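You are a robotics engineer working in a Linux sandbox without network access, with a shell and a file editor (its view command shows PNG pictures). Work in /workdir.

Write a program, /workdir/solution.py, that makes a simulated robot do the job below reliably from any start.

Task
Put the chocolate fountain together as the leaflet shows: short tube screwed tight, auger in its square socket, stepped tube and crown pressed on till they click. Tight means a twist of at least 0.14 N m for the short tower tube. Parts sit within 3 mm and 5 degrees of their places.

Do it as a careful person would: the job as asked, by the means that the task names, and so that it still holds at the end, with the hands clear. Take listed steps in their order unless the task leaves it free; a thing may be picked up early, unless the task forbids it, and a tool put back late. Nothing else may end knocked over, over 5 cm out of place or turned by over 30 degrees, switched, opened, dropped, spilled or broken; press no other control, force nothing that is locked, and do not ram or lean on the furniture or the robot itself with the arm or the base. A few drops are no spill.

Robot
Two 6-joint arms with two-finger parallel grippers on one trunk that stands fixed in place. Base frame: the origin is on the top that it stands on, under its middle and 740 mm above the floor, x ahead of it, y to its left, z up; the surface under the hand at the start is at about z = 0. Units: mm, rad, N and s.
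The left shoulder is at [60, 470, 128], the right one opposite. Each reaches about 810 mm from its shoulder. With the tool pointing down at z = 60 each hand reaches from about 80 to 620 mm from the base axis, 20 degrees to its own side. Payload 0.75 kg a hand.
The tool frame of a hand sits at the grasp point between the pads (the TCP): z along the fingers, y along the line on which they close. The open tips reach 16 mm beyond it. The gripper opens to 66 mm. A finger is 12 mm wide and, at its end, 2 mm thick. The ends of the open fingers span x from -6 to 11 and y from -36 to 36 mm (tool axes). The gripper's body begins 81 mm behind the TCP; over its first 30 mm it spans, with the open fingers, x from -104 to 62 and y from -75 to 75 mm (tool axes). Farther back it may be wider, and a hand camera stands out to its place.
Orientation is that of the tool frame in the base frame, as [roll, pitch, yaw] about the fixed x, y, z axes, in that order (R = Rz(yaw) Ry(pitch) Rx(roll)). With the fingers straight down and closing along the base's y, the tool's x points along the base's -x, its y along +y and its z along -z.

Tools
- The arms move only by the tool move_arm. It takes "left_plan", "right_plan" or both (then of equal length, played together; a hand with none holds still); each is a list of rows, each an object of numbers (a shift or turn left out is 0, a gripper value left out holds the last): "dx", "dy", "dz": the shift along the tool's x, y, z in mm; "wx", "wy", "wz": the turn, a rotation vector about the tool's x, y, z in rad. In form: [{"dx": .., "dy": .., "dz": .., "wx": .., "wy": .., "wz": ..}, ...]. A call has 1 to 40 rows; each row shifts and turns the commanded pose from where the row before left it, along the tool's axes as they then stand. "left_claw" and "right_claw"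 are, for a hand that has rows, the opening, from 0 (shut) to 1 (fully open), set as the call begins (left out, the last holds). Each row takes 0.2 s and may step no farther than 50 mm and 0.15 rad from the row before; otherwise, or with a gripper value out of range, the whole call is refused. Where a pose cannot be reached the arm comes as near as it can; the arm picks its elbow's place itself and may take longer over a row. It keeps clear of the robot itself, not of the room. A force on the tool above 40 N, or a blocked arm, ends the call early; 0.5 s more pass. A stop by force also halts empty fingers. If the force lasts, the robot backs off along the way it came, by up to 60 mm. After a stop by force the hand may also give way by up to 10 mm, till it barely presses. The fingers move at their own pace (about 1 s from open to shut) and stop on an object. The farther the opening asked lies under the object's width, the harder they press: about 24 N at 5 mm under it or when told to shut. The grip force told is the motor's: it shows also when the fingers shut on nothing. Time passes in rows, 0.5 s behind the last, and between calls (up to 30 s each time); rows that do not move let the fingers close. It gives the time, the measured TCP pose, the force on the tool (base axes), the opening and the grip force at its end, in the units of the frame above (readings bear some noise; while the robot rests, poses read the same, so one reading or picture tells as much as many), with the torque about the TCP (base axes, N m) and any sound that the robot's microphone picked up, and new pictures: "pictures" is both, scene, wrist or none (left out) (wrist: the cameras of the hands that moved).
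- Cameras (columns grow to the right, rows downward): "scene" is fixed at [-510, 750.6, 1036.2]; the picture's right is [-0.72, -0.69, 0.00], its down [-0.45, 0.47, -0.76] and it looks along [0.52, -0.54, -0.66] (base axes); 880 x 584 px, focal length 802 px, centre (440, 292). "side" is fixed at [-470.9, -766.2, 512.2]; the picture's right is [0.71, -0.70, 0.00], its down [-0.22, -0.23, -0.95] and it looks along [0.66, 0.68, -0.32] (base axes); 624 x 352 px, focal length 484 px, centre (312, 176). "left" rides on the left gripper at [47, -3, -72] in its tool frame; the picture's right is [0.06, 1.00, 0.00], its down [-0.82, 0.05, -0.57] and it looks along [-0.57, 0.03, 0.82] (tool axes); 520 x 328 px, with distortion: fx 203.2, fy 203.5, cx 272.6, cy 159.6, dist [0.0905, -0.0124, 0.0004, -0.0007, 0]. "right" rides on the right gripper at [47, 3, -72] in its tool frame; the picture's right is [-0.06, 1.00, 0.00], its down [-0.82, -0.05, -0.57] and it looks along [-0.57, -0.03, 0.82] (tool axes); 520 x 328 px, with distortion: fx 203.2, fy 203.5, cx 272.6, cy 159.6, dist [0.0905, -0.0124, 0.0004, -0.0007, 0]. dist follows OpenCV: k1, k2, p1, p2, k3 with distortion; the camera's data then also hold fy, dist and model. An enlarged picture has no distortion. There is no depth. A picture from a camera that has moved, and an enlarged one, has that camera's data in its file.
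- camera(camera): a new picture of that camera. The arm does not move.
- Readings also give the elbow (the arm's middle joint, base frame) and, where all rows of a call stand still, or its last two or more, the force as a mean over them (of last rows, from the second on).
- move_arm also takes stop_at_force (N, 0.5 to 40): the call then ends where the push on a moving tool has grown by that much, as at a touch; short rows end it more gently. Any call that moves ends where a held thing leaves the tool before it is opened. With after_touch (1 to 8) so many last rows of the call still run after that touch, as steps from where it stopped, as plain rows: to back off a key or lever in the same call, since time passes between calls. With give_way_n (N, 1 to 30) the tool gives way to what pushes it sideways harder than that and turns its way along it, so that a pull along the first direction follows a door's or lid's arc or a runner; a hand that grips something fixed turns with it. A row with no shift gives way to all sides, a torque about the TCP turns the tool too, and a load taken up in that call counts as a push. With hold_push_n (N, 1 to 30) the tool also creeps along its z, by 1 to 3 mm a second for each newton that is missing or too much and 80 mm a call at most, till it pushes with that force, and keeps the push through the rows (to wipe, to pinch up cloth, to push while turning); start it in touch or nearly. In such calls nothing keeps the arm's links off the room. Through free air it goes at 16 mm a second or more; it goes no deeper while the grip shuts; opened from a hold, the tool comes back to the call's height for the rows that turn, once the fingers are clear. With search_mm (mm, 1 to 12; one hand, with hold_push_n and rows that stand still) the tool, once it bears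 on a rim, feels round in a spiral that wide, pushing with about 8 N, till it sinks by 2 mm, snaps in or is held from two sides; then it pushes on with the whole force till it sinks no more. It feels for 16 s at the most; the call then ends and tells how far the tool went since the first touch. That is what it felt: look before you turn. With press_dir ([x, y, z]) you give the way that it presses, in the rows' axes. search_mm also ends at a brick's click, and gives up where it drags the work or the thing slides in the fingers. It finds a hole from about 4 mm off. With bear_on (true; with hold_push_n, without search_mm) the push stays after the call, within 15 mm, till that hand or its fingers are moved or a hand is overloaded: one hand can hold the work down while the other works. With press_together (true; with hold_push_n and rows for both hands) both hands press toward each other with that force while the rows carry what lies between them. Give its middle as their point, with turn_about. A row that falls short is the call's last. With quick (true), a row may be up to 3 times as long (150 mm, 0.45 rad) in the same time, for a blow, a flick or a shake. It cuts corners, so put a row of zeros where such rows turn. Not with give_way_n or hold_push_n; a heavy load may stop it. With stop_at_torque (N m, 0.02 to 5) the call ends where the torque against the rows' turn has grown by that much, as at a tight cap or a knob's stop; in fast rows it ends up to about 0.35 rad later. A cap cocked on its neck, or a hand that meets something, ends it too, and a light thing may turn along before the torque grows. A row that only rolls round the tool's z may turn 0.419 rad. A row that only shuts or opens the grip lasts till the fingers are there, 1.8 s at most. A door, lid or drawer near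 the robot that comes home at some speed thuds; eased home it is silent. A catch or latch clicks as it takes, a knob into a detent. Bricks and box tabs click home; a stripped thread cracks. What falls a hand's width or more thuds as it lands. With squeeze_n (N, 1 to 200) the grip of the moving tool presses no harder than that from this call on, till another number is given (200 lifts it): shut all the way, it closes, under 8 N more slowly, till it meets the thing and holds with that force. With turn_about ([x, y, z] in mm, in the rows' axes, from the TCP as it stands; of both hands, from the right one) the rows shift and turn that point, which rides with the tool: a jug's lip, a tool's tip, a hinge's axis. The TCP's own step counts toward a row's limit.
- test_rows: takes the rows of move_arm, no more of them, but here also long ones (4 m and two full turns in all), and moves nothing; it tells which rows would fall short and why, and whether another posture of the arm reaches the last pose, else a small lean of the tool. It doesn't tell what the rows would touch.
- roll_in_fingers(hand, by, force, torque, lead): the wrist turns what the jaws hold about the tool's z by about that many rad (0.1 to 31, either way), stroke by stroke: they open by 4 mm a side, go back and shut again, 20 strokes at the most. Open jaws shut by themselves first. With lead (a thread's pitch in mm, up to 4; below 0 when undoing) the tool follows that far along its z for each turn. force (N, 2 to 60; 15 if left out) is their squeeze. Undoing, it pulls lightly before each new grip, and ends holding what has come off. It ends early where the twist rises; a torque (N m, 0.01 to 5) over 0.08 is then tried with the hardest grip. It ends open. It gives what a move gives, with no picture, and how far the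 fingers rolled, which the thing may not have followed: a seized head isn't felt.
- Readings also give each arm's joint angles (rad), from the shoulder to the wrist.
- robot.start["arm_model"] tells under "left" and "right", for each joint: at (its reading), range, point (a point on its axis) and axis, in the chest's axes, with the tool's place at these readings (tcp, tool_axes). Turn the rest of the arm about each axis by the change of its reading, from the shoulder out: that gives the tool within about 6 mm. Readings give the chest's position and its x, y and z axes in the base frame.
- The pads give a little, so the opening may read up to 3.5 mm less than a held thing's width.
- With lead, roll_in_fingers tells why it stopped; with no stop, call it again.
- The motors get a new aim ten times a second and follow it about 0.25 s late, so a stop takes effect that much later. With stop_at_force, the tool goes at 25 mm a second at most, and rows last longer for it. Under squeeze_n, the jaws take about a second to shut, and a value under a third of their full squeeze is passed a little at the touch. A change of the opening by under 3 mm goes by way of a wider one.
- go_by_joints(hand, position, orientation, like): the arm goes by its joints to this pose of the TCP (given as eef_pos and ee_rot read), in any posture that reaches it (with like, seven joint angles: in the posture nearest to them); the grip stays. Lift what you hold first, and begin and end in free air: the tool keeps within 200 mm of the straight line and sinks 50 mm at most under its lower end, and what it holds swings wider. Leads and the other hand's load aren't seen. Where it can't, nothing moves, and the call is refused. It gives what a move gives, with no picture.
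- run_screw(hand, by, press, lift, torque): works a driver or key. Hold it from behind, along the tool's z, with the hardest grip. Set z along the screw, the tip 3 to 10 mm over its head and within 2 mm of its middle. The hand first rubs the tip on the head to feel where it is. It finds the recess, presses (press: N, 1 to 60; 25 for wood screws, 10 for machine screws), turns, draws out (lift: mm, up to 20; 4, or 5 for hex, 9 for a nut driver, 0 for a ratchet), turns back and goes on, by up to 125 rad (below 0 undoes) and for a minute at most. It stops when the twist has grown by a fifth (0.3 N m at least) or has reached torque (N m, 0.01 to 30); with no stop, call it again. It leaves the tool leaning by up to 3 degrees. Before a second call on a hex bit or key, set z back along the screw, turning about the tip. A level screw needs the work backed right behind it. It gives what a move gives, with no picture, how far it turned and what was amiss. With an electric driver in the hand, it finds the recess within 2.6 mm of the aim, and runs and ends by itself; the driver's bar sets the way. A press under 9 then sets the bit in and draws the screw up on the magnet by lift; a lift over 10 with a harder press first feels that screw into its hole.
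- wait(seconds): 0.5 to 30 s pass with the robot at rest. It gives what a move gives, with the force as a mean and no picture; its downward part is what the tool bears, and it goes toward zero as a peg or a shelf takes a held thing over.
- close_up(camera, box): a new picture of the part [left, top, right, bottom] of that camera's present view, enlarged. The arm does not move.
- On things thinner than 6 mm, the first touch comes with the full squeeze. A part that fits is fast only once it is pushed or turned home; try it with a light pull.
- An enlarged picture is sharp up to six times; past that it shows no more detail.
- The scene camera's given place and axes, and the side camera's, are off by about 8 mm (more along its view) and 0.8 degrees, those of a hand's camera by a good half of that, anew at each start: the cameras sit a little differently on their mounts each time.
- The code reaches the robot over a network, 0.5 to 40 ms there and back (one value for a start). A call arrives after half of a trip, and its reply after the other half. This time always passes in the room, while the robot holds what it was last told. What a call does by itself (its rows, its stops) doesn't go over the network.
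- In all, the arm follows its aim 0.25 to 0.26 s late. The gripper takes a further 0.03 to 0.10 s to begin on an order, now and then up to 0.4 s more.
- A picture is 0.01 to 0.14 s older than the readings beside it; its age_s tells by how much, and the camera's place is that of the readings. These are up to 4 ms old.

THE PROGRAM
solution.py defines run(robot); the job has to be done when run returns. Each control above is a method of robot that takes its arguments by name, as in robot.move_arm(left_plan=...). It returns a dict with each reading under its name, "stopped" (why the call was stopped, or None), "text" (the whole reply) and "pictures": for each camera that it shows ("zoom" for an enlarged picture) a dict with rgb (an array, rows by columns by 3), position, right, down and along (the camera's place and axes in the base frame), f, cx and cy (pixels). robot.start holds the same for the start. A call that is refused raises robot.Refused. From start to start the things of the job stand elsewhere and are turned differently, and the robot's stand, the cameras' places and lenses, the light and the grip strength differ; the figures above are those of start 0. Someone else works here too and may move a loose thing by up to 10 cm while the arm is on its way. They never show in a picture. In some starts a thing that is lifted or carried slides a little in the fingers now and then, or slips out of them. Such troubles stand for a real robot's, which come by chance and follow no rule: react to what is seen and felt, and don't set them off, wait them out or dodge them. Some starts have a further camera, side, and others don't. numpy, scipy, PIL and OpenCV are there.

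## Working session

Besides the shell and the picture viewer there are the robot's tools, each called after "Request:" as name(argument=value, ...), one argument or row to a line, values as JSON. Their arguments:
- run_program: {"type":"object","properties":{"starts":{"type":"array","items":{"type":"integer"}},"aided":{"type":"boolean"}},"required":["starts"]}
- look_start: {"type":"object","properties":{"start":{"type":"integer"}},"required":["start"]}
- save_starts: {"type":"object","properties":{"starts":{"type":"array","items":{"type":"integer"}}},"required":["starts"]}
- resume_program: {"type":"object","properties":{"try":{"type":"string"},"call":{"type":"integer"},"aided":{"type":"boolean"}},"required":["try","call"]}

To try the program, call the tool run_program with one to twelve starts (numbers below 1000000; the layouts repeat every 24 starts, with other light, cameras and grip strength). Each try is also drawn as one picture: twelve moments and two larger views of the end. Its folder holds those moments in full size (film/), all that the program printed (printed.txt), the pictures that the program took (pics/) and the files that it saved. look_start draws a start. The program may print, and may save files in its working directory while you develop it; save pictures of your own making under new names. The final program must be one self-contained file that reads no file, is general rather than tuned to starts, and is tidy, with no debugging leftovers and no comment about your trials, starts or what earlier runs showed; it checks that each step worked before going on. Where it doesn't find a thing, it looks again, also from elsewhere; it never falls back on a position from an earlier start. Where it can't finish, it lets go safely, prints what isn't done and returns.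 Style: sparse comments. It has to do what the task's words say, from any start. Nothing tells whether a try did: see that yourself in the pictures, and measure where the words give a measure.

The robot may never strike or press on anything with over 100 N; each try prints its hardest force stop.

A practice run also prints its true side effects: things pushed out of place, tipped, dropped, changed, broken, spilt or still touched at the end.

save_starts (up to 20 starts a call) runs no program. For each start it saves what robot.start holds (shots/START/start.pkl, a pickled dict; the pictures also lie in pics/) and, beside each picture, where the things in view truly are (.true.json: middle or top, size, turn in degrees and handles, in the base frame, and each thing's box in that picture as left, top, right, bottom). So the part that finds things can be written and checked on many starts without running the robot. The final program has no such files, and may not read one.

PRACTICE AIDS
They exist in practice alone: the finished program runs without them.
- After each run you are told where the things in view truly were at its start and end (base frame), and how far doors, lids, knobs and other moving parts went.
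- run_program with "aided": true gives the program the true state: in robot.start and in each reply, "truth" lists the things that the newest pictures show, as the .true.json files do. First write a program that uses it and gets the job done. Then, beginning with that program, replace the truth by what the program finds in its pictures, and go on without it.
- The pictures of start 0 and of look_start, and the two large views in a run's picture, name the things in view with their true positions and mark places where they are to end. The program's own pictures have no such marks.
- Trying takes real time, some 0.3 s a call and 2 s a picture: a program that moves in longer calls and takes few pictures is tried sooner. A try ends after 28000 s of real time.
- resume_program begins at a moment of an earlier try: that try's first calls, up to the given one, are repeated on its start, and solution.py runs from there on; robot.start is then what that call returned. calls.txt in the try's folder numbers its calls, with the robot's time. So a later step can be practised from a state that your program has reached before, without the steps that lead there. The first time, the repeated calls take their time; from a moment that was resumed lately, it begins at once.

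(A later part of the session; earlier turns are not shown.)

```bash
cd /workdir/dev; cat f_cell.py g_find.py h_scout.py
```

```text
# ---------------------------------------------------------------- the work cell: seeing, and moving clear of things

class Cell:
    def __init__(self, robot):
        self.robot, self.model, self.parts = robot, Model(robot.start), {}
        self.lenses = {name: Picture(d) for name, d in robot.start['pictures'].items()}
        self.fixed = [name for name in self.lenses if name not in HANDS]
        self.arms = {hand: Arm(self, hand) for hand in HANDS}
        for arm in self.arms.values():
            arm.read(robot.start)
        self.fixtures = [(MAST_FOOT, np.zeros(3), EYE), (MAST, *along(np.zeros(3), np.array([-.42, 0, 1])))]
        self.fixtures += [(ARM_FOOT, arm.chain.shoulder * [1, 1, 0], EYE) for arm in self.arms.values()]

    def call(self, name, **options):
        reply = getattr(self.robot, name)(**options)
        for hand, arm in self.arms.items():
            if hand + '_eef_pos' in reply:
                arm.read(reply)
        return reply

    def stops(self):
        return {hand: arm.stop for hand, arm in self.arms.items()}

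    def frame(self, body):
        return self.model.frame(body, self.stops())

    def solids(self, without=()):
        frames = [(b.shape, self.frame(b)) for b in self.parts.values() if b not in without]
        return self.fixtures + [(shape, f.p, f.R) for shape, f in frames]

    def screens(self, camera, *bodies):
        """All that may hide the bodies, in the camera's axes."""
        c = self.frame(self.model.cameras[camera])
        solids = self.solids(bodies)
        for hand, arm in self.arms.items():
            solids = solids + arm.solids()[:2 if hand == camera else None]
        return [(shape, c.R.T @ (p - c.p), c.R.T @ R) for shape, p, R in solids]

    def sees(self, camera, body, shape=None):
        """The pixels and Jacobian of the body's edges that the camera should show."""
        f = self.model.relative(camera, body, self.stops())
        return trace(self.lenses[camera], shape or body.shape, f.p, f.R, self.screens(camera, body), 1)[::2]

    def look(self, camera, body, shape=None, yaws=(0,)):
        """Measures the body in a close-up, trying these turns about its axis. False where it does not show."""
        for hand in {camera, body.hand} & set(HANDS):
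            self.arms[hand].fix()
        lens, screens, shape = self.lenses[camera], self.screens(camera, body), shape or body.shape
        f = self.model.relative(camera, body, self.stops())
        cov = self.model.covariance(f) + spread(0.3, 0.2 * DEG)
        uv, J = self.sees(camera, body, shape)
        if len(uv) < 25:
            return False
        size = np.array([lens.w, lens.h])
        half = np.maximum(np.ptp(uv, axis=0) / 2 + 2.5 * np.sqrt(((J @ cov) * J).sum(1).max()) + 3, size / 12)
        middle = np.clip((uv.min(0) + uv.max(0)) / 2, size / 12, size - size / 12)
        corners = np.r_[np.maximum(middle - half, 0), np.minimum(middle + half, size)]
        pic = Picture(self.robot.close_up(camera=camera, box=corners.round().astype(int).tolist())['pictures']['zoom'])
        fits = [(fit_shape(pic, shape, f.p, f.R @ turn(UP * yaw), cov, screens), yaw) for yaw in yaws]
        fit, yaw = max(fits, key=lambda pair: pair[0].quality if pair[0] else 0)
        if fit is None or fit.quality < 0.33:
            return False
        body.R = body.R @ turn(UP * yaw)
        self.model.add(camera, body, self.stops(), fit, shape.round)
        return True

    def clearance(self, arm, q, solids, width=None, load=None):
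        """The least gap between the solids or the table and the arm, with a load (shape, place, axes) in its tool."""
        own = arm.solids(q, width)
        if load:
            _, p, R = own[2]
            own.append((load[0], p + R @ load[1], R @ load[2]))
        skin = np.vstack([shape.skin @ R.T + p for shape, p, R in own if shape not in (FOREARM, UPPER_ARM)])
        links = np.vstack([p + np.outer(np.linspace(low, shape.height, 8), R[:, 2])
                           for (shape, p, R), low in zip(own[3:5], (0, 150))])
        P, thick = np.vstack([skin, links]), np.r_[np.zeros(len(skin)), np.full(len(links), FOREARM.radius)]
        least = (P[:, 2] - thick).min()
        for shape, p, R in solids:
            local = (P - p) @ R
            near = (np.hypot(local[:, 0], local[:, 1]) - thick < shape.radius + 60) & (local[:, 2] < shape.height + 90)
            if near.any():
                least = min(least, (shape.distance(local[near]) - thick[near]).min())
        return least

    def other(self, arm):
        return self.arms[HANDS[arm.hand == 'left']]

    def route(self, arm, goal, margin=20):
        """A path by the joints to the posture that keeps clear of everything, or None."""
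        solids = self.solids([arm.held]) + self.other(arm).solids()
        load = arm.held and (arm.held.shape, *self.model.local(arm.held))

        def gap(q):
            return self.clearance(arm, q, solids, load=load)

        def raised(q, by):
            return np.clip(q + by * np.array([0, -1, 0, 0, 1, 0]), *(arm.chain.limits.T + [[0.07], [-0.07]]))

        need = min(margin, gap(arm.q) - 1, gap(goal) - 1)
        ways = [[raised(arm.q, a), raised(goal, b)] for a in (0, .15, .35, .6) for b in (0, .15, .35, .6)]
        ways += [[raised(arm.q, a), via, raised(goal, a)] for a in (0, .3) for via in self.vias(arm, goal)]
        ways = [[arm.q, *way, goal] for way in ways]
        for way in sorted(ways, key=lambda way: norm(np.diff(way, axis=0)).sum()):
            path = [q for a, b in zip(way, way[1:]) if norm(b - a) > 1e-6 for q in arm.sweep(a, b)] or [goal]
            if all(gap(q) > need for q in path[::-1]):
                return path
        return None

    def vias(self, arm, goal):
        mid = (arm.q + goal) / 2
        return [np.array([q1, q2, 1.2, mid[3], 1.3, mid[5]]) for q1 in (arm.q[0], mid[0], goal[0]) for q2 in (-.5, -.1)]

    def travel(self, arm, goal, **options):
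        path = self.route(arm, goal)
        if path is None:
            raise Trouble(f'the {arm.hand} arm has no clear way')
        self.follow(arm, path, **options)

    def follow(self, arm, path, **options):
        reply = arm.drive(path, **options)
        if reply['stopped']:
            raise Trouble(f'the {arm.hand} arm was stopped: {reply["stopped"]}')

    def aim(self, arm, eye, target, spin=0.):
        """The posture that puts the hand's camera at eye, with the target in the free part of its picture."""
        p, R = self.model.local(self.model.cameras[arm.hand])
        sight = R @ unit(np.array([0, -0.2, 1]))
        axes = attitude(arm.chain.bearing(eye), 0, spin)
        axes = turn(swing(axes @ sight, unit(target - eye))) @ axes
        return arm.posture(eye - axes @ p, axes)


    def vantage(self, arm, target, stances, sides=(0, .5, -.5, 1, -1, 1.6, -1.6, 2.3, -2.3), avoid=(), without=()):
        """Takes the hand's camera to the first stance (back, up) and side from which it has the target in view."""
        solids = self.solids() + self.other(arm).solids() + list(avoid)
        for back, up in stances:
            for side in sides:
                az = arm.chain.bearing(target) + side
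                eye = target - back * heading(az) + up * UP
                q = self.aim(arm, eye, target, np.clip(wrap(arm.chain.bearing(eye) - az), -2.4, 2.4))
                if q is None or self.clearance(arm, q, solids) < 30:
                    continue
                if any(shape.hides((target - p)[None] @ R, (eye - p) @ R)[0] for shape, p, R in self.solids(without)):
                    continue
                path = self.route(arm, q)
                if path:
                    self.follow(arm, path)
                    return True
        return False

    def park(self, arm):
        q = arm.posture(arm.chain.shoulder + [220, 0, 250], attitude(0, 0.3))
        if abs(q - arm.q).max() > 0.1:
            self.travel(arm, q)


# ---------------------------------------------------------------- searching the table

STEP = 2.5
TABLE = np.stack(np.meshgrid(np.arange(-100, 740, STEP), np.arange(-720, 720, STEP), 0.), -1)[:, :, 0]
# The rings (radius, height) by which each part shows from above.
MARKS = {
    'base': [(104, 104), (97.9, 104)],
    'large tier': [(72, 0), (26, 42), (23, 42)],
    'middle tier': [(58, 0), (23.5, 38), (20.5, 38)],
    'small tier': [(45, 0), (21, 33), (18, 33)],
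    'crown': [(27, 33), (25, 33), (14.4, 15)],
    'short tube': [(22, 75), (19, 75), (25, 55), (25, 0)],
    'stepped tube': [(17, 112), (15, 112), (22.5, 38), (20, 75)],
}


class View:
    """A wide picture, and how well it shows each part of the table."""

    def __init__(self, cell, camera):
        self.camera, self.body, self.stops = camera, cell.model.cameras[camera], cell.stops()
        self.pic = Picture(cell.robot.camera(camera=camera)['pictures'][camera])
        c, grid = cell.frame(self.body), TABLE[4::8, 4::8]
        P = (grid + 40 * UP - c.p).reshape(-1, 3) @ c.R
        seen = self.pic.shows(self.pic.pixel(P)) & (P[:, 2] > 50)
        for shape, t, R in cell.screens(camera, *(b for name, b in cell.parts.items() if name != 'base')):
            seen[seen] = ~shape.hides((P[seen] - t) @ R, -R.T @ t)
        grain = norm(P) ** 2 / max(c.p[2] - 40, 1) / self.pic.f[0]
        worth = np.float32(seen * np.clip(1.6 - grain / 3.5, 0, 1)).reshape(grid.shape[:2])
        self.worth = cv2.resize(cv2.erode(worth, np.ones((3, 3))), TABLE.shape[1::-1])


class Survey:
    """Wide pictures laid onto level planes, where the outlines of the parts are searched."""

    def __init__(self, model, views):
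        self.views = [(view, model.frame(view.body, view.stops)) for view in views]
        self.worth, self.fields = sum(view.worth for view in views) + 0.5, {}

    def field(self, z):
        if z not in self.fields:
            self.fields[z] = np.zeros((2, *TABLE.shape[:2]), np.float32)
            for view, c in self.views:
                uv = view.pic.pixel((TABLE[::4, ::4] + [1.5 * STEP, 1.5 * STEP, z] - c.p) @ c.R)
                uv = cv2.resize(np.float32(uv), TABLE.shape[1::-1])
                level = cv2.remap(view.pic.smooth, uv, None, cv2.INTER_LINEAR, borderMode=cv2.BORDER_REPLICATE)
                self.fields[z] += np.array(edge_field(level, 0.7)) * view.worth / self.worth
        return self.fields[z]

    def response(self, P, T):
        half, total = int(abs(P[:, :2]).max() / STEP) + 2, 0
        at = np.round(P[:, :2] / STEP).astype(int) + half
        for field, value in zip(self.field(P[0, 2]), (T[:, 1] ** 2 - T[:, 0] ** 2, -2 * T[:, 0] * T[:, 1])):
            stencil = np.zeros((2 * half + 1,) * 2, np.float32)
            np.add.at(stencil, (at[:, 1], at[:, 0]), value / len(P))
            total = total + cv2.filter2D(field, -1, stencil)
        return np.maximum(total, 0.01)

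    def candidates(self, name, taken):
        """The likeliest places and turns of the part, away from the circles (middle, radius) that are taken."""
        if name == 'stand':
            yaws, maps = np.arange(12) * 7.5 * DEG, []
            for yaw in yaws:
                c = box((-40, 40), (-40, 40), (21,))[[0, 1, 3, 2, 0]] @ turn(UP * yaw).T
                maps.append(np.min([self.response(*line(a, b, 1)) for a, b in zip(c, c[1:])], 0))
            score, yaw = np.max(maps, 0), yaws[np.argmax(maps, 0)]
        else:
            score = np.exp(np.mean([np.log(self.response(*ring(r, z, 1))) for r, z in MARKS[name]], 0))
            yaw = 0 * score
        for middle, radius in taken:
            score[norm((TABLE - middle)[..., :2]) < radius] = 0
        i, j = np.nonzero((score == maximum_filter(score, 15)) & (score > 0.08))
        return [(TABLE[i[k], j[k]], turn(UP * yaw[i[k], j[k]])) for k in np.argsort(-score[i, j])]

    def points(self):
        """Places of the details that show in two pictures."""
        sift, found, points = cv2.SIFT_create(600), [], [np.zeros((0, 3))]
        for view, c in self.views:
            keys, looks = sift.detectAndCompute(cv2.cvtColor(view.pic.rgb, cv2.COLOR_RGB2GRAY), None)
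            if len(keys) > 1:
                found.append((c.p, view.pic.rays(np.array([k.pt for k in keys])) @ c.R.T, unit(looks)))
        for (p, A, a), (q, B, b) in combinations(found, 2):
            like = a @ b.T
            match = like.argmax(1)
            mutual = (like.argmax(0)[match] == np.arange(len(a))) & (like.max(1) > 0.88)
            A, B = A[mutual], B[match[mutual]]
            N = np.cross(A, B)
            square = (N * N).sum(1) + 1e-9
            u, v = ((np.cross(q - p, D) * N).sum(1) / square for D in (B, A))
            good = (u > 150) & (v > 150) & ((N @ (q - p)) ** 2 < 6 * square) & (square > 0.02)
            points.append((p + u[:, None] * A)[good])
        return np.vstack(points)

    def leaflet(self):
        """The leaflet's bulk, from the leaning plane on which its print lies; None if there is none."""
        P = self.points()
        P = P[(P[:, 2] > 15) & (P[:, 2] < 270) & (P[:, 0] > 0) & (norm(P) < 1000)]
        if len(P) < 40:
            return None
        a, b, c = P[RNG.integers(len(P), size=(3, 500))]
        N = unit(np.cross(b - a, c - a))
        on = (abs(N @ P.T - (N * a).sum(1)[:, None]) < 8) & (abs(abs(N[:, 2:]) - 0.45) < 0.15)
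        P = P[on[on.sum(1).argmax()]]
        group = connected_components(norm(P[:, None] - P) < 60)[1]
        P = P[group == np.bincount(group, minlength=1).argmax()]
        if len(P) < 30:
            return None
        n = np.linalg.svd(P - P.mean(0), full_matrices=False)[2][2]
        back = unit(-np.sign(n[2]) * n * [1, 1, 0])
        R = np.stack([back, np.cross(UP, back), UP], 1)
        x, y, z = (P @ R).T
        slope, foot = np.polyfit(z, x, 1)
        more = np.clip(440 - np.ptp(y), 20, 80)
        ends = (y.min() - more, y.max() + more)
        return (Block(np.r_[box((foot - 12, foot + 190), ends, (0,)),
                            box((foot + 270 * slope - 5, foot + 200), ends, (270,))]), np.zeros(3), R)


class Scout:
    """Calibrates the arms on the fountain's base, and finds the parts."""
    # The camera's place for each calibrating look: back from the base, aside, height; and the hand's spin.
    STANCES = [(230, 0, 420, 0), (60, 90, 380, -1.3), (220, 120, 400, -2.6), (300, -40, 350, -0.3),
               (90, -100, 400, 1.4), (200, -130, 390, 2.6), (130, 0, 350, 0)]
    LOOSE = ['large tier', 'middle tier', 'small tier', 'stand', 'crown', 'short tube', 'stepped tube']

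    def __init__(self, cell):
        self.cell, self.model, self.parts = cell, cell.model, cell.parts

    def start(self):
        cell = self.cell
        for arm in sorted(cell.arms.values(), key=lambda arm: -arm.pose()[0][2]):
            cell.follow(arm, arm.sweep(arm.q, arm.q + [0, -0.25, 0, 0, 0, 0]))
            cell.park(arm)
        views = [View(cell, camera) for camera in cell.fixed]
        self.find_base(views)
        for arm in cell.arms.values():
            views += self.calibrate(arm) + self.sweep(arm)
        survey = Survey(self.model, views)
        cell.fixtures += filter(None, [survey.leaflet()])
        for name in self.LOOSE:
            for p, R in survey.candidates(name, self.taken(name))[:1]:
                self.suppose(name, p, R)
        for name in self.LOOSE:
            if name not in self.parts or not self.confirm(name):
                self.find(name, survey)

    def suppose(self, name, p, R, mm=5.):
        self.parts[name] = self.model.body(SHAPES[name], p, R, [mm, mm, .2, .002, .002, .2 if name == 'base' else .1])
        if name == 'stand':
            self.parts['auger'] = self.model.body(SHAPES['auger'], p + 5 * UP, R, [mm, mm, 1, .02, .02, .1])

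    def taken(self, name):
        bodies = [b for other, b in self.parts.items() if other not in (name, 'auger') and not b.hand]
        return [(self.cell.frame(b).p, b.shape.radius + 10) for b in bodies]

    def find_base(self, views):
        def hand_views():
            for arm in self.cell.arms.values():
                for x, y in ((300, 0), (350, 250), (150, 150)):
                    if self.cell.vantage(arm, np.array([x, y * np.sign(arm.chain.shoulder[1]), 100]), [(230, 320)]):
                        yield View(self.cell, arm.hand)
                self.cell.park(arm)

        for view in chain(views, hand_views()):
            for p, R in Survey(self.model, [view]).candidates('base', [])[:3]:
                self.suppose('base', p, R, 25)
                if self.cell.look(view.camera, self.parts['base']):
                    return [self.cell.park(arm) for arm in self.cell.arms.values()]
                del self.parts['base']
        raise Trouble('the base is not to be seen')

    def calibrate(self, arm):
        cell, base, views, seen = self.cell, self.parts['base'], [], 0
        for back, side, z, spin in self.STANCES:
            foot = cell.frame(base).p
            az = arm.chain.bearing(foot)
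            eye = foot - back * heading(az) + side * heading(az + np.pi / 2) + z * UP
            q = cell.aim(arm, eye, foot + 100 * UP, spin)
            path = q is not None and cell.route(arm, q)
            if path:
                cell.follow(arm, path)
                seen += cell.look(arm.hand, base)
                views.append(View(cell, arm.hand))
        if seen < 4:
            raise Trouble(f'the {arm.hand} camera does not make out the base')
        cell.look(arm.hand, base, SOCKET, np.arange(4) * np.pi / 8)
        return views

    def sweep(self, arm):
        """Wide pictures of the arm's side of the table."""
        views, side = [], np.sign(arm.chain.shoulder[1])
        for x, y in ((70, 60), (480, 130), (470, 400), (260, 330), (170, 560)):
            if self.cell.vantage(arm, np.array([x, side * y, 0]), [(150, 400), (90, 400)]):
                views.append(View(self.cell, arm.hand))
        self.cell.park(arm)
        return views

    def watchers(self, target, stances, without=()):
        """Takes one hand after the other to look at the target, and yields it there."""
        for arm in sorted(self.cell.arms.values(), key=lambda arm: norm(target - arm.chain.shoulder)):
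            self.cell.park(self.cell.other(arm))
            for sides in (0, .4, -.4, .8, -.8), (1.3, -1.3, 1.8, -1.8, 2.4, -2.4):
                if self.cell.vantage(arm, target, stances, sides, without=without):
                    yield arm

    def confirm(self, name):
        """Looks closely whether the part is where it is thought to be."""
        body = self.parts[name]
        bodies = [body] + [self.parts['auger']] * (name == 'stand')
        target = self.cell.frame(body).at(max(b.shape.height for b in bodies) / 2)
        for arm in islice(self.watchers(target, [(170, 330 - target[2]), (110, 340 - target[2])], bodies), 2):
            if self.cell.look(arm.hand, body):
                if name != 'stand':
                    return True
                f = self.cell.frame(body)
                self.parts['auger'] = self.model.body(SHAPES['auger'], f.at(5), f.R, [1.5, 1.5, 1, .02, .02, .06])
                if self.cell.look(arm.hand, self.parts['auger'], yaws=np.arange(4) * np.pi / 2):
                    return True
        return False

    def find(self, name, survey=None):
        """Searches the part: round where it was last, then all over the table."""
        def surveys():
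            yield from filter(None, [survey])
            views = [View(self.cell, camera) for camera in self.cell.fixed]
            if old and not survey:
                near = self.watchers(self.cell.frame(old).p * [1, 1, 0], [(150, 360), (90, 380)], [old])
                views += [View(self.cell, arm.hand) for arm in islice(near, 2)]
                yield Survey(self.model, views)
            for arm in self.cell.arms.values():
                self.cell.park(self.cell.other(arm))
                views += self.sweep(arm)
            yield Survey(self.model, views)

        old = self.parts.get(name)
        for found in surveys():
            for p, R in found.candidates(name, self.taken(name))[:3]:
                self.suppose(name, p, R)
                if self.confirm(name):
                    return
        raise Trouble(f'the {name} is not to be found')
```

```bash
cd /workdir/dev; cat i_task.py dbg.py x7.py tool.py mont.py; grep -n roll_in ../runs/009_start0/log.txt | cut -c1-1500
```

```text
# ---------------------------------------------------------------- the job

Gate = namedtuple('Gate', 'part high low tight')  # the height low on the held part passes the height high on this part
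Step = namedtuple('Step', 'name height width pitches seat gates')  # held at this height and width, to sit at seat

STEPS = [
    Step('short tube', 43, 50, (0, 25, 40), 78, [Gate('base', 94, 0, True)]),
    Step('auger', 180, 11.5, (25, 35, 45), 78, [Gate('short tube', 75, 0, False), Gate('base', 94, 0, True)]),
    Step('large tier', 36, 52, (58,), 106.2, [Gate('auger', 191, 26.8, False), Gate('short tube', 75, 26.8, True)]),
    Step('stepped tube', 55, 40, (35, 45), 141,
         [Gate('auger', 191, 0, False), Gate('auger', 163, 0, False), Gate('short tube', 75, 0, True)]),
    Step('middle tier', 32, 47, (40, 30, 50), 154.2,
         [Gate('auger', 191, 22.8, False), Gate('stepped tube', 112, 22.8, False), Gate('stepped tube', 74, 22.8, True)]),
    Step('small tier', 28, 42, (25, 35, 45), 196.2,
         [Gate('auger', 191, 18.8, False), Gate('stepped tube', 112, 18.8, True)]),
    Step('crown', 26, 54, (25, 35, 45), 239, [Gate('auger', 191, 0, False), Gate('stepped tube', 112, 0, True)]),
]
PAD = np.array([2.7, 0, 9])
STILL = [{'dx': 0.}]


class Job:
    def __init__(self, robot):
        self.cell = Cell(robot)
        self.scout, self.model, self.parts = Scout(self.cell), self.cell.model, self.cell.parts
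        self.tower = ['base']

    def frame(self, name):
        return self.cell.frame(self.parts[name])

    def top(self):
        return max(self.frame(name).p[2] + SHAPES[name].height for name in self.tower)

    def grip(self, step, point, az, pitch):
        """The tool's pose that holds the part at that point."""
        R = attitude(az, pitch * DEG)
        return point - R @ (PAD if pitch else PAD * UP), R

    def rise(self, step):
        return SHAPES[step.name].height - step.height + 35

    def shaft(self, arm, step, foot, az, pitch, rise, solids):
        """The cost and the top posture of an upright way down to the grip; None if blocked or out of reach."""
        p, R = self.grip(step, foot + step.height * UP, az, pitch)
        path = []
        for z in np.linspace(rise, 0, 3):
            path.append(arm.posture(p + z * UP, R, path[-1] if path else None))
            if path[-1] is None or arm.chain.room(path[-1]) < 0.1:
                return None
        gap = min(self.cell.clearance(arm, q, solids, 66) for q in path)
        if gap < 4 or abs(path[-1] - path[0]).max() > 1.2:
            return None
        room = min(arm.chain.room(q) for q in path)
        return 30 / min(gap, 25) + 0.2 / room + norm(path[-1] - path[0]), path[0]

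    def plan(self, step):
        """The arm, the pitch and the headings for taking the part and for setting it on the tower."""
        part, base, at = self.parts[step.name], self.frame('base'), self.frame(step.name)
        seat, twist = base.at(step.seat), rotvec(base.R @ at.R.T)[2]
        solids = self.cell.solids([part] + [self.parts['stand']] * (step.name == 'auger'))
        rest = self.cell.solids([part] + [self.parts[name] for name in self.tower])
        options, ways = [], np.arange(-12, 12) * 15 * DEG
        for arm in self.cell.arms.values():
            for k, pitch in enumerate(step.pitches if norm(at.p - arm.chain.shoulder) < 780 else ()):
                places = [(to, self.shaft(arm, step, seat, to, pitch, self.top() + 15 - seat[2], rest))
                          for to in arm.chain.bearing(seat) + ways[9:16]]
                places = [(to, *way) for to, way in places if way]
                for az in (arm.chain.bearing(seat) - twist + ways) if places else ():
                    pick = self.shaft(arm, step, at.p, az, pitch, self.rise(step), solids)
                    for to, cost, q in places if pick else ():
                        if part.shape.round or abs(wrap(az + twist - to, np.pi / 2)) < 0.01:
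                            cost += pick[0] + 0.3 * norm(q - pick[1]) + 0.2 * abs(q[5]) + 0.3 * k
                            options.append((cost + 5 * (pitch > step.pitches[0] == 0), arm, pitch, az, to))
        if not options:
            raise Trouble(f'no grip takes the {step.name} to the tower')
        return min(options, key=lambda option: option[0])[1:]

    def renew(self, name, sigma, pivot=0.):
        """Lets the part's pose be unknown again by that much."""
        old = self.parts[name]
        self.parts[name] = self.model.body(old.shape, *self.model.local(old), sigma, old.hand, pivot)
        if old.hand:
            self.cell.arms[old.hand].held = self.parts[name]
        return self.parts[name]

    def spot(self, arm, name):
        """Whether the hand's camera shows the standing part where it was, or close by."""
        if self.cell.look(arm.hand, self.parts[name]):
            return True
        return self.cell.look(arm.hand, self.renew(name, [8, 8, .5, .01, .01, .1]))

    def track(self, arm, step):
        """Checks that the hand still holds the part, and measures how."""
        if arm.width < step.width - 6:
            raise Trouble(f'the {step.name} is not in the hand')
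        for k in 1, 4:
            if self.cell.look(arm.hand, self.renew(step.name, k * np.array([2, .7, 2, .015, .06, .015]), step.height)):
                return
        raise Trouble(f'the {step.name} does not show in the hand')

    def take(self, step, arm, pitch, az):
        cell = self.cell

        def aim(above):
            p, R = self.grip(step, self.frame(step.name).at(step.height), az, pitch)
            return p + above * UP, R

        cell.travel(arm, arm.posture(*aim(self.rise(step))), claw=66)
        if not self.spot(arm, step.name):
            raise Moved(f'the {step.name} is not where it was')
        arm.settle(*aim(self.rise(step) - 12), 2.5, 2)
        arm.slide(*aim(6))
        arm.settle(*aim(0), 1.2, 3)
        if not self.spot(arm, step.name):
            arm.slide(*aim(self.rise(step)))
            raise Moved(f'the {step.name} is not where it was')
        arm.settle(*aim(0), 2, 2)
        arm.call(STILL * 5, claw=0)
        f, (p, R, _) = self.frame(step.name), arm.pose()
        arm.held = self.parts[step.name] = self.model.body(SHAPES[step.name], R.T @ (f.p - p), R.T @ f.R, [1] * 6, arm.hand)
        arm.slide(p + self.rise(step) * UP, R)
        self.track(arm, step)

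    def over(self, arm, gate, above, nominal):
        """The tool's pose that holds the part upright on the gate's axis, that far above the gate."""
        p, R = self.model.local(arm.held)
        axes = turn(swing(nominal @ R[:, 2], UP)) @ nominal
        if not arm.held.shape.round:
            axes = turn(UP * wrap(rotvec(self.frame('base').R @ (axes @ R).T)[2], np.pi / 2)) @ axes
        return self.frame(gate.part).at(gate.high) + above * UP - axes @ (p + gate.low * R[:, 2]), axes

    def offset(self, arm, gate):
        return self.cell.frame(arm.held).at(gate.low) - self.frame(gate.part).at(gate.high)

    def shift(self, arm, by, mm=15., **options):
        p, R, _ = arm.pose()
        return arm.slide(p + by, R, mm, **options)

    def watch(self, arm, step, gate):
        self.track(arm, step)
        watcher = self.cell.other(arm).hand
        self.cell.look(watcher, arm.held)
        for camera in watcher, arm.hand:
            self.cell.look(camera, self.parts[gate.part])

    def enter(self, arm, step, gate, nominal):
        """Lines the held part up just above the gate and lowers it in; where it catches, it is lifted again."""
        for attempt in range(8):
            arm.slide(*self.over(arm, gate, 10 if attempt == 0 else 6, nominal))
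            if gate.tight or attempt or gate is step.gates[0]:
                self.watch(arm, step, gate)
            arm.slide(*self.over(arm, gate, 4, nominal))
            aside = RNG.normal(size=3) * [.5, .5, 0] * (attempt > 2)
            for _ in range(6):
                e = self.offset(arm, gate) + aside
                if norm(e[:2]) < (0.6 if gate.tight else 1.5):
                    break
                self.shift(arm, -e * [1, 1, 0] - UP * (max(0.3, e[2] - 4) if e[2] > 1 else e[2] - 5))
            e = self.offset(arm, gate) + aside
            self.shift(arm, -e * [.5, .5, 0] - UP * (e[2] + 8), 2.5, touch=True)
            if gate.tight:
                self.track(arm, step)
            log('gate', gate, attempt, e, '->', self.offset(arm, gate))
            if self.offset(arm, gate)[2] < -3.5 or step.name == 'short tube':
                return
        raise Trouble(f'the {step.name} does not go onto the {gate.part}')

    def insert(self, step, arm, pitch, az):
        cell, watcher, nominal = self.cell, self.cell.other(arm), attitude(az, pitch * DEG)
        first, last = step.gates[0], step.gates[-1]
        hover = self.top() + 15 - self.frame(first.part).at(first.high)[2] + first.low
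        way = [arm.posture(*self.over(arm, gate, above, nominal)) for gate, above in ((first, hover), (last, -10))]
        if any(q is None for q in way):
            raise Trouble(f'the {step.name} is held awry')
        cell.vantage(watcher, self.frame('base').at((self.top() + step.seat) / 2), [(220, 90), (260, 120), (300, 160)],
                     (0, .4, -.4), [solid for q in way for solid in arm.solids(q)], [self.parts[n] for n in self.tower])
        cell.look(watcher.hand, self.parts['base'])
        cell.travel(arm, way[0])
        for gate in step.gates:
            self.enter(arm, step, gate, nominal)
        self.seat(step, arm, nominal)

    def release(self, step, arm):
        f = self.cell.frame(arm.held)
        arm.call(STILL * 5, claw=66)
        arm.held = None
        self.parts[step.name] = self.model.body(SHAPES[step.name], f.p, f.R, [1, 1, 3, .02, .02, .05])
        self.tower.append(step.name)
        self.shift(arm, UP * (self.top() + 30 - arm.pose()[0][2]))
        for camera in HANDS:
            self.cell.look(camera, self.parts[step.name])
        f = self.frame(step.name)
        log('PLACED', step.name, f.p - self.frame('base').p, np.degrees(swing(UP, f.R[:, 2])))

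    def mount(self, step):
        for attempt in range(3):
            arm, pitch, az, to = self.plan(step)
            log('=====', step.name, arm.hand, pitch, np.degrees([az, to]))
            self.cell.park(self.cell.other(arm))
            try:
                self.take(step, arm, pitch, az)
                break
            except Moved as e:
                log(e)
                self.scout.find('stand' if step.name == 'auger' else step.name)
        self.insert(step, arm, pitch, to)
        self.release(step, arm)


# ---- development only
import pickle, time, os, io, traceback
np.set_printoptions(precision=2, suppress=True, linewidth=200)
LOGF = open('log.txt', 'w', buffering=1)
def log(*a): print(*a, file=LOGF)
TRUE = {'base': 'fountain base', 'large tier': 'large fountain tier', 'middle tier': 'middle fountain tier', 'small tier': 'small fountain tier', 'crown': 'fountain crown', 'short tube': 'short tower tube', 'stepped tube': 'stepped tower tube', 'stand': 'auger stand', 'auger': 'fountain auger'}
SHOTS, RECORD, LAST, NCALL = [], [], {}, [0]
class Spy:
    def __init__(s, robot): s._r = robot; s.start = robot.start; s.Refused = robot.Refused
    def __getattr__(s, name):
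        def f(**k):
            NCALL[0] += 1; r = getattr(s._r, name)(**k)
            if r.get('truth') is not None: LAST['truth'] = {t['name']: t for t in r['truth']}
            extra = [l for l in r['text'].split('\n') if not l.startswith(('time_s', 'left_', 'right_', 'chest')) and 'joints allow' not in l]
            if name not in ('camera', 'close_up') and (extra or set(k) - {'left_plan', 'right_plan'}): log('    >', NCALL[0], name, {a: b for a, b in k.items() if 'plan' not in a}, ' | '.join(extra)[:500], 'w', r.get('left_grip_width'), r.get('right_grip_width'))
            LAST['reply'] = r
            return r
        return f
_fit_shape = fit_shape
def fit_shape(pic, shape, t0, R0, cov, screens=()):
    t = time.process_time()
    fit = _fit_shape(pic, shape, t0, R0, cov, screens)
    SHOTS.append(dict(pic=pic, t0=t0, R0=R0, cov=cov, fit=fit, dt=time.process_time() - t, screens=screens, shape=shape))
    return fit
def overlay(pic, fit, scale=1.3):
    im = cv2.resize(pic.rgb[:, :, ::-1], None, fx=scale, fy=scale, interpolation=cv2.INTER_CUBIC)
    if fit is not None:
        for (u, v), q in zip(fit.uv, fit.support):
            cv2.circle(im, (int(round(((u + .5) * scale - .5) * 16)), int(round(((v + .5) * scale - .5) * 16))), 14, (0, 255, 0) if q > .2 else (255, 0, 255), -1, cv2.LINE_AA, 4)
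    return im
_look = Cell.look
def look(self, camera, body, *a, **k):
    SHOTS.clear()
    name = ([m for m, s in SHAPES.items() if s is body.shape] + ['?'])[0]
    ok = _look(self, camera, body, *a, **k)
    if SHOTS:
        s = max(SHOTS, key=lambda s: s['fit'].quality if s['fit'] else 0); f = s['fit']; i = NCALL[0]
        os.makedirs('fits', exist_ok=True)
        cv2.imwrite(f'fits/{i:03d}_{camera}_{name.replace(" ", "")}.jpg', overlay(s['pic'], f), [1, 85])
        c = self.frame(self.model.cameras[camera]); b = self.frame(body); pic = s['pic']
        RECORD.append(dict(call=i, camera=camera, name=name, hand=body.hand, data=dict(f=pic.f[0], cx=pic.c[0] + .5, cy=pic.c[1] + .5), jpg=cv2.imencode('.jpg', pic.rgb, [1, 97])[1], t0=s['t0'], R0=s['R0'], cov=s['cov'], cam=(c.p, c.R), body=(b.p, b.R), ok=ok,
                           fit=f and (f.t, f.R, f.quality), arms={h: (a.q, a.width, a.pose()[:2]) for h, a in self.arms.items()},
                           screens=[(SOLID_NAMES.get(id(sh)), p, R) for sh, p, R in s['screens']]))
        msg = f'  look {i} {camera} {name}{"*" if body.hand else ""} d={norm(s["t0"]):.0f}'
        if f is not None:
            msg += f' q={f.quality:.2f} n={len(f.uv)} moved {f.t - s["t0"]} {np.degrees(norm(swing(f.R[:, 2], s["R0"][:, 2]))):.1f}deg'
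        if len(SHOTS) > 1: msg += ' of ' + str([round(float(s['fit'].quality), 2) for s in SHOTS if s['fit']])
        if ok:
            e, _ = self.model.misfit(self.model.sightings[-1]); msg += f' chi {e @ self.model.sightings[-1][-1] @ e:.0f}'
        else: msg += ' REJECTED'
        t = LAST.get('truth', {}).get(TRUE.get(name))
        if t: msg += f' | true {t["centre"]} tilt {t["tilt"]} off {(b.at(body.shape.height / 2) - t["centre"]).round(1)}'
        log(msg)
    else: log(f'  look {camera} {name}: not in view')
    return ok
Cell.look = look
SOLID_NAMES = {id(s): f'SHAPES[{n!r}]' for n, s in SHAPES.items()}
for n in ('FINGERS[0]', 'FINGERS[1]', 'GRIPPER', 'FOREARM', 'UPPER_ARM', 'ARM_FOOT', 'MAST', 'MAST_FOOT'): SOLID_NAMES[id(eval(n))] = n
_drive = Arm.drive
def drive(self, path, **k):
    r = _drive(self, path, **k); p, R, _ = self.pose(); p1, R1, _ = self.pose(path[-1])
    log(f'  m{NCALL[0]} t={r["time_s"]:.0f} {self.hand} {len(path)} -> {p.round(1)} err {(p - p1).round(1)} rot {np.degrees(norm(rotvec(R @ R1.T))):.1f} F {self.force} w {self.width} {r["stopped"] or ""}')
    return r
Arm.drive = drive
def snap(cell, camera, P=None, rad=None, tag=''):
    c = cell.frame(cell.model.cameras[camera]); lens = cell.lenses[camera]
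    if P is None: d = cell.robot.camera(camera=camera)['pictures'][camera]
    else:
        t = c.R.T @ (P - c.p); uv = lens.pixel(t); size = np.array([lens.w, lens.h]); half = np.maximum(lens.f[0] * rad / t[2], size / 12)
        try: d = cell.robot.close_up(camera=camera, box=np.r_[np.maximum(uv - half, 0), np.minimum(uv + half, size)].round().astype(int).tolist())['pictures']['zoom']
        except cell.robot.Refused as e: log('refused', tag, e); return
    os.makedirs('snaps', exist_ok=True); cv2.imwrite(f'snaps/{NCALL[0]:03d}_{tag}.png', d['rgb'][..., ::-1])
def save_record(cell):
    pickle.dump(dict(record=RECORD, x=cell.model.x, cams={n: cell.model.local(b) for n, b in cell.model.cameras.items()}, parts={n: (cell.frame(b).p, cell.frame(b).R) for n, b in cell.parts.items()}), open('record.pkl', 'wb'))
    for h in HANDS:
        x = cell.model.x[cell.model.errors[h]]; log(h, 'dq', np.degrees(x[:6]), 'dp', x[6:], 'cam', cell.model.local(cell.model.cameras[h])[0], np.degrees(cell.model.x[cell.model.cameras[h].index[3:]]))
    log('cpu', time.process_time(), 'unknowns', len(cell.model.x))


def seat(self, step, arm, nominal):
    cell, gate = self.cell, step.gates[-1]; watcher = cell.other(arm)
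    def state(tag):
        self.track(arm, step); cell.look(watcher.hand, arm.held); f = cell.frame(arm.held)
        log('STATE', tag, f.p - self.frame('base').p, np.degrees(swing(UP, f.R[:, 2])), 'tool', arm.pose()[0], arm.force, 'in hand', self.model.local(arm.held)[0])
    if step.name == 'short tube':
        state('lowered'); snap(cell, watcher.hand, self.frame('base').at(95), 40, 'thread')
        self.shift(arm, -5 * UP, 2.5, touch=True); state('pushed')
        cell.park(watcher)
        for k in range(3):
            r = cell.call('roll_in_fingers', hand=arm.hand, by=30, force=20, torque=0.2, lead=3.2); log(arm.pose()[0], arm.q)
            if r['stopped']: break
        arm.lag = np.zeros(6); arm.held = self.parts[step.name] = self.model.body(SHAPES[step.name], arm.pose()[1].T @ (self.frame('base').at(78) - arm.pose()[0]), arm.pose()[1].T, [1] * 6, arm.hand)
        return
    d = self.frame('base').at(step.seat)[2] - cell.frame(arm.held).p[2]
    arm.slide(*self.over(arm, gate, self.offset(arm, gate)[2] + d - 3, nominal), 4, touch=True); state('lowered')
    if step.name in ('stepped tube', 'crown'):
        for n in (8, 15, 25):
            r = arm.call(STILL * 12, hold_push_n=n, press_dir=(arm.pose()[1].T @ -UP).tolist()); arm.lag = np.zeros(6); state(f'pressed {n}')
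Job.seat = seat
def run(robot):
    job = Job(Spy(robot))
    try:
        job.scout.start()
        for step in STEPS: job.mount(step)
    except Exception as e: log(traceback.format_exc()); print(repr(e))
    finally: save_record(job.cell)
import sys, pickle
sys.dont_write_bytecode=True
for f in ('a_geom','b_vision','c_shapes','d_model'): exec(open(f'/workdir/dev/{f}.py').read())
sys.path.insert(0,'/workdir/dev'); from mont import mont
np.set_printoptions(precision=2, suppress=True, linewidth=170)
def load(run): return pickle.load(open(f'/workdir/runs/{run}/record.pkl','rb'))
def rel(r,p,R): cp,cR=r['cam']; return cR.T@(p-cp),cR.T@R
def canvas(r,scale=2,gamma=1.): 
    im=cv2.resize(r['data']['rgb'][:,:,::-1],None,fx=scale,fy=scale,interpolation=cv2.INTER_CUBIC)
    return (255*(im/255.)**gamma).astype(np.uint8)
def dots(im,uv,scale=2,col=(0,255,0),size=12):
    for u,v in uv:
        if abs(u)<5000 and abs(v)<5000: cv2.circle(im,(int(round(((u+.5)*scale-.5)*16)),int(round(((v+.5)*scale-.5)*16))),size,col,-1,cv2.LINE_AA,4)
def backproject(r,uv,p,R,axis,value):
    pic=Picture(r['data']); t,Q=rel(r,p,R); d=Q.T@np.r_[(np.array(uv)-pic.c)/pic.f,1]; o=-Q.T@t
    return o+d*(value-o[axis])/d[axis]
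def rectify(r,p,R,axis,value,lo,hi,s=6,gamma=.6,step=10):
    pic=Picture(r['data']); t,Q=rel(r,p,R); a,b=[i for i in range(3) if i!=axis]
    U,V=np.meshgrid(np.arange(lo[0],hi[0],1/s),np.arange(hi[1],lo[1],-1/s)); P=np.zeros(U.shape+(3,)); P[...,a]=U;P[...,b]=V;P[...,axis]=value
    uv=pic.pixel(P@Q.T+t).astype(np.float32); im=cv2.remap(pic.rgb[:,:,::-1],uv[...,0],uv[...,1],cv2.INTER_CUBIC); im=(255*(im/255.)**gamma).astype(np.uint8)
    g=im.copy()
    for u in range(int(np.ceil(lo[0]/step))*step,int(hi[0]),step): x=int(round((u-lo[0])*s)); cv2.line(g,(x,0),(x,im.shape[0]),(0,255,0),1); cv2.putText(im,str(u),(x+2,12),0,.4,(0,255,255),1)
    for v in range(int(np.ceil(lo[1]/step))*step,int(hi[1]),step): y=int(round((hi[1]-v)*s)); cv2.line(g,(0,y),(im.shape[1],y),(0,255,0),1); cv2.putText(im,str(v),(2,y-2),0,.4,(0,255,255),1)
    return cv2.addWeighted(im,.75,g,.25,0)
def grads(r,blur=.8):
    im=cv2.GaussianBlur(np.sqrt(r['data']['rgb'].astype(np.float32))*16,(0,0),blur); return cv2.Sobel(im,-1,1,0)/8,cv2.Sobel(im,-1,0,1)/8
def response(r,p,R,P,T):
    if 'pic' not in r: r['pic']=Picture(r['data']); r['g']=grads(r)
    pic=r['pic']; t,Q=rel(r,p,R); uv=pic.pixel(P@Q.T+t); d=unit(pic.pixel((P+.01*T)@Q.T+t)-uv); sh=uv.shape[:-1]
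    u=uv.reshape(-1,uv.shape[-2],2).astype(np.float32)
    gx,gy=(cv2.remap(g,u[...,0],u[...,1],cv2.INTER_CUBIC).reshape(*sh,3) for g in r['g'])
    m=norm(gx*d[...,1:]-gy*d[...,:1]); return m/(m+6)*pic.shows(uv)
def heat(views,rs,zs,n=72):
    a=np.arange(n)*2*np.pi/n; Z,Rr,A=np.meshgrid(zs,rs,a,indexing='ij'); P=np.stack([Rr*np.cos(A),Rr*np.sin(A),Z],-1); T=np.stack([-np.sin(A),np.cos(A),0*A],-1)
    H=0
    for r,p,R in views: H=H+np.array([response(r,p,R,P[i],T[i]).mean(-1) for i in range(len(zs))])/len(views)
    return H
def peaks(H,rs,zs,n=10):
    i,j=np.nonzero(H==maximum_filter(H,7)); k=np.argsort(-H[i,j])[:n]; return [(round(rs[j[a]],2),round(zs[i[a]],2),round(float(H[i[a],j[a]]),2)) for a in k]
import sys, cv2, numpy as np
def mont(ims, out, cols=3, w=440, h=None, labels=None):
    h=h or int(w*ims[0].shape[0]/ims[0].shape[1])
    T=[]
    for i,im in enumerate(ims):
        s=min(w/im.shape[1],h/im.shape[0]); t=np.zeros((h,w,3),np.uint8)
        r=cv2.resize(im,None,fx=s,fy=s,interpolation=cv2.INTER_AREA if s<1 else cv2.INTER_CUBIC)[:h,:w]; t[:r.shape[0],:r.shape[1]]=r
        if labels: cv2.putText(t,str(labels[i]),(3,14),0,0.45,(0,255,255),1)
        T.append(t)
    while len(T)%cols: T.append(np.zeros_like(T[0]))
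    cv2.imwrite(out,np.vstack([np.hstack(T[i:i+cols]) for i in range(0,len(T),cols)]))
if __name__=='__main__':
    out,cols,w=sys.argv[1],int(sys.argv[2]),int(sys.argv[3])
    mont([cv2.imread(f) for f in sys.argv[4:]],out,cols,w,labels=[f.split('/')[-1][:-4] for f in sys.argv[4:]])
94:    > 114 roll_in_fingers {'hand': 'right', 'by': 30, 'force': 20, 'torque': 0.2, 'lead': 3.2} stopped: the force on the tool changed by as much as was asked; the commanded pose is now the measured one | fingers rolled: 2.618 | strokes: 2 w 66.0 66.0
```

View /workdir/start0/pics/000_scene.png

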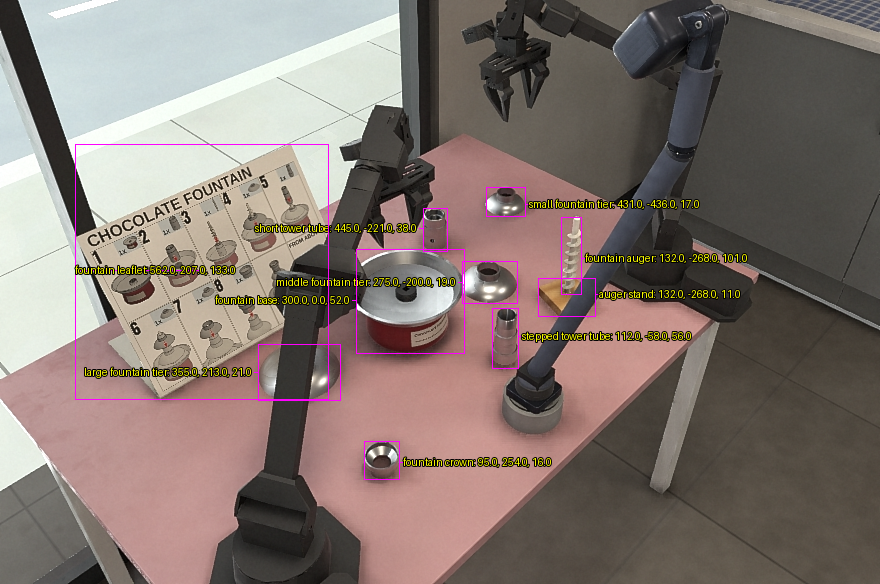

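```bash
cd /workdir/runs/009_start0; sed -n 58,125p log.txt | cut -c1-230; ls; tail -8 calls.txt | cut -c1-250; ls film
```

```text
  m82 t=145 left 12 -> [281.4 467.9 374.1] err [ 1.7 -2.2 -3.9] rot 1.1 F [-4.2 -0.8 -7.7] w 66.0 
  m83 t=147 right 7 -> [ 341.2 -284.1  270.8] err [ 2.   1.4 -0.7] rot 0.3 F [1.4 0.2 5.1] w 66.0 
  look 84 right short tube d=369 q=0.65 n=695 moved [ 0.17  0.33 -0.08] 0.1deg chi 0 | true [445.0, -221.0, 38.0] tilt 0 off [-5.  -1.3 -0.5]
  m85 t=150 right 8 -> [  92.3 -176.8  273.3] err [-1.4 -0.8  0.2] rot 0.5 F [1.6 8.6 6. ] w 66.0 
  look 86 right stepped tube d=372 q=0.62 n=340 moved [2.77 1.46 0.83] 0.0deg chi 0 | true [112.0, -58.0, 56.0] tilt 0 off [-4.2  0.   0. ]
===== short tube right 0 [33.33 63.29]
    > 87 move_arm {'right_claw': 1.0}  w 66.0 66.0
  m87 t=154 right 12 -> [ 442.4 -225.6  112.8] err [ 2.2 -3.2 -6.4] rot 0.8 F [-8.4 -6.1 -1.2] w 66.0 
  look 88 right short tube d=182 q=0.54 n=893 moved [-0.45  0.16  0.24] 0.1deg chi 0 | true [445.0, -221.0, 38.0] tilt 0 off [-4.7 -1.6 -0.5]
  m89 t=156 right 1 -> [ 439.7 -220.9  106. ] err [-0.6  1.7 -1. ] rot 0.2 F [10.6  6.5  1. ] w 66.0 
  m90 t=157 right 4 -> [ 439.6 -222.3   57.9] err [-0.8  0.2 -0.1] rot 0.1 F [0.4 1.8 3.9] w 66.0 
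  m91 t=158 right 1 -> [ 439.9 -222.    52.2] err [-0.4  0.6  0.2] rot 0.3 F [0.7 1.  3.7] w 66.0 
  look 92 right short tube d=124 q=0.58 n=801 moved [ 0.18 -0.02 -0.02] 0.1deg chi 0 | true [445.0, -221.0, 38.0] tilt 0 off [-4.7 -1.5 -0.5]
    > 93 move_arm {'right_claw': 0.0}  w 66.0 49.4
  m94 t=162 right 5 -> [ 438.2 -223.2  113.6] err [-2.4 -0.6 -4.9] rot 0.7 F [-1.  -1.  -7.5] w 49.4 
  look 95 right short tube* d=123 q=0.60 n=598 moved [-0.24  0.1   0.48] 0.1deg chi 0 | true [443.0, -222.0, 99.0] tilt 1 off [-4.9 -1.1  0.3]
  m96 t=166 left 12 -> [232.2 117.2 160. ] err [-4.2 -0.1 -1.9] rot 0.9 F [ 1.1 -0.1  5.1] w 66.0 
  look 97 left base d=286 q=0.72 n=431 moved [ 0.44  0.52 -0.  ] 0.0deg chi 0 | true [300.0, 0.0, 52.0] tilt 0 off [-3.7 -0.7  0. ]
  m98 t=169 right 10 -> [293.4  -0.3 169.1] err [-3.   0.5 -1.6] rot 0.7 F [ -9.3 -18.5  -7.6] w 49.2 
  m99 t=170 right 1 -> [299.7  -1.4 159.4] err [ 3.4 -0.7  3.6] rot 0.5 F [ 5.9 12.1  3.6] w 49.2 
  look 100 right short tube* d=124 q=0.58 n=592 moved [-0.   -0.93  1.36] 0.0deg chi 0 | true [304.0, 0.0, 143.0] tilt 0 off [-4.3 -1.2  0.5]
  look 101 left short tube* d=236 q=0.61 n=217 moved [0.47 0.09 0.08] 0.2deg chi 0 | true [304.0, 0.0, 143.0] tilt 0 off [-4.  -1.2  0.6]
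  look 102 left base d=285 q=0.70 n=354 moved [ 0.14  0.44 -0.06] 0.1deg chi 6 | true [300.0, 0.0, 52.0] tilt 0 off [-3.7 -0.7  0. ]
  look 103 right base d=227 q=0.75 n=149 moved [ 0.07  0.28 -0.12] 0.0deg chi 0 | true [300.0, 0.0, 52.0] tilt 0 off [-3.7 -0.7  0. ]
  m104 t=174 right 1 -> [296.8  -0.7 146. ] err [ 0.6  0.1 -5.1] rot 0.4 F [10.4 19.8  2.9] w 49.2 
  m105 t=175 right 3 -> [297.1  -0.4 142.2] err [0.5 0.2 3. ] rot 0.2 F [ 5.  12.   1.6] w 49.2 
  look 106 right short tube* d=125 q=0.58 n=602 moved [ 0.08 -0.01 -0.01] 0.1deg chi 0 | true [301.0, 0.0, 126.0] tilt 0 off [-3.9 -0.4  0.6]
gate Gate(part='base', high=94, low=0, tight=True) 0 [ 0.41 -0.29 -1.14] -> [ 0.76  0.09 -4.97]
  look 107 right short tube* d=125 q=0.58 n=602 moved [0. 0. 0.] 0.0deg chi 0 | true [301.0, 0.0, 126.0] tilt 0 off [-3.9 -0.4  0.6]
  look 108 left short tube* d=240 q=0.56 n=386 moved [-0.38 -0.16  0.37] 0.2deg chi 3 | true [301.0, 0.0, 126.0] tilt 0 off [-4.3 -0.5  0.5]
STATE lowered [ 0.58 -0.08 88.97] [-0.3  -0.01  0.  ] tool [296.87  -0.42 142.3 ] [ 5.  12.   1.6] in hand [-0.03  0.25 53.31]
  m110 t=178 right 2 -> [296.9  -0.3 141.3] err [0.  0.1 4. ] rot 0.0 F [2.4 4.3 3.6] w 49.2 
  look 111 right short tube* d=125 q=0.60 n=604 moved [-0.03 -0.05 -0.09] 0.3deg chi 0 | true [301.0, 1.0, 126.0] tilt 1 off [-4.2 -1.3 -0.5]
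  look 112 left short tube* d=240 q=0.55 n=392 moved [-0.01 -0.13  0.06] 0.2deg chi 1 | true [301.0, 1.0, 126.0] tilt 1 off [-4.3 -1.3 -0.6]
STATE pushed [ 0.58 -0.06 87.9 ] [-0.47  0.09  0.  ] tool [296.82  -0.32 141.27] [2.4 4.3 3.6] in hand [ 0.05  0.24 53.35]
  m113 t=182 left 13 -> [277.  471.8 376.9] err [-2.8  1.5 -1.4] rot 1.0 F [ 0.7 -2.4 -6.1] w 66.0 
    > 114 roll_in_fingers {'hand': 'right', 'by': 30, 'force': 20, 'torque': 0.2, 'lead': 3.2} stopped: the force on the tool changed by as much as was asked; the commanded pose is now the measured one | fingers rolled: 2.618 | st
[295.02  -0.92 174.62] [ 1.12  0.69  0.71 -0.02  1.74  3.05]
    > 115 move_arm {'right_claw': 1.0}  w 66.0 66.0
Traceback (most recent call last):
  File "solution.py", line 1421, in run
    for step in STEPS: job.mount(step)
                       ~~~~~~~~~^^^^^^
  File "solution.py", line 1315, in mount
    self.release(step, arm)
    ~~~~~~~~~~~~^^^^^^^^^^^
  File "solution.py", line 1297, in release
    self.shift(arm, UP * (self.top() + 30 - arm.pose()[0][2]))
    ~~~~~~~~~~^^^^^^^^^^^^^^^^^^^^^^^^^^^^^^^^^^^^^^^^^^^^^^^^
  File "solution.py", line 1245, in shift
    return arm.slide(p + by, R, mm, **options)
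           ~~~~~~~~~^^^^^^^^^^^^^^^^^^^^^^^^^^
  File "solution.py", line 699, in slide
    raise Trouble(f'the {self.hand} arm does not reach {p.round()}')
<run_path>.Trouble: the right arm does not reach [295.  -1. 183.]

left dq [-0.16 -0.08 -0.17  1.43  0.5  -4.28] dp [-0.4   1.55  0.25] cam [ 50.2   -0.99 -74.82] [ 0.49 -0.12  0.1 ]
right dq [-0.54  0.12 -0.2   1.32  2.11  0.44] dp [ 1.61 -1.98 -0.62] cam [ 44.42  -0.09 -63.97] [ 0.14 -0.05  0.05]
cpu 41.827785062 unknowns 288
calls.txt
film
film.png
fits
log.txt
pics
printed.txt
record.pkl
snaps
solution.py
108 176.2 s close_up
109 176.5 s close_up
110 177.6 s move_arm
111 177.8 s close_up
112 178.2 s close_up
113 181.8 s move_arm
114 209.6 s roll_in_fingers
115 211.2 s move_arm
00_0s.png
01_8s.png
02_26s.png
03_47s.png
04_61s.png
05_74s.png
06_89s.png
07_103s.png
08_130s.png
09_156s.png
10_175s.png
11_211s.png
```

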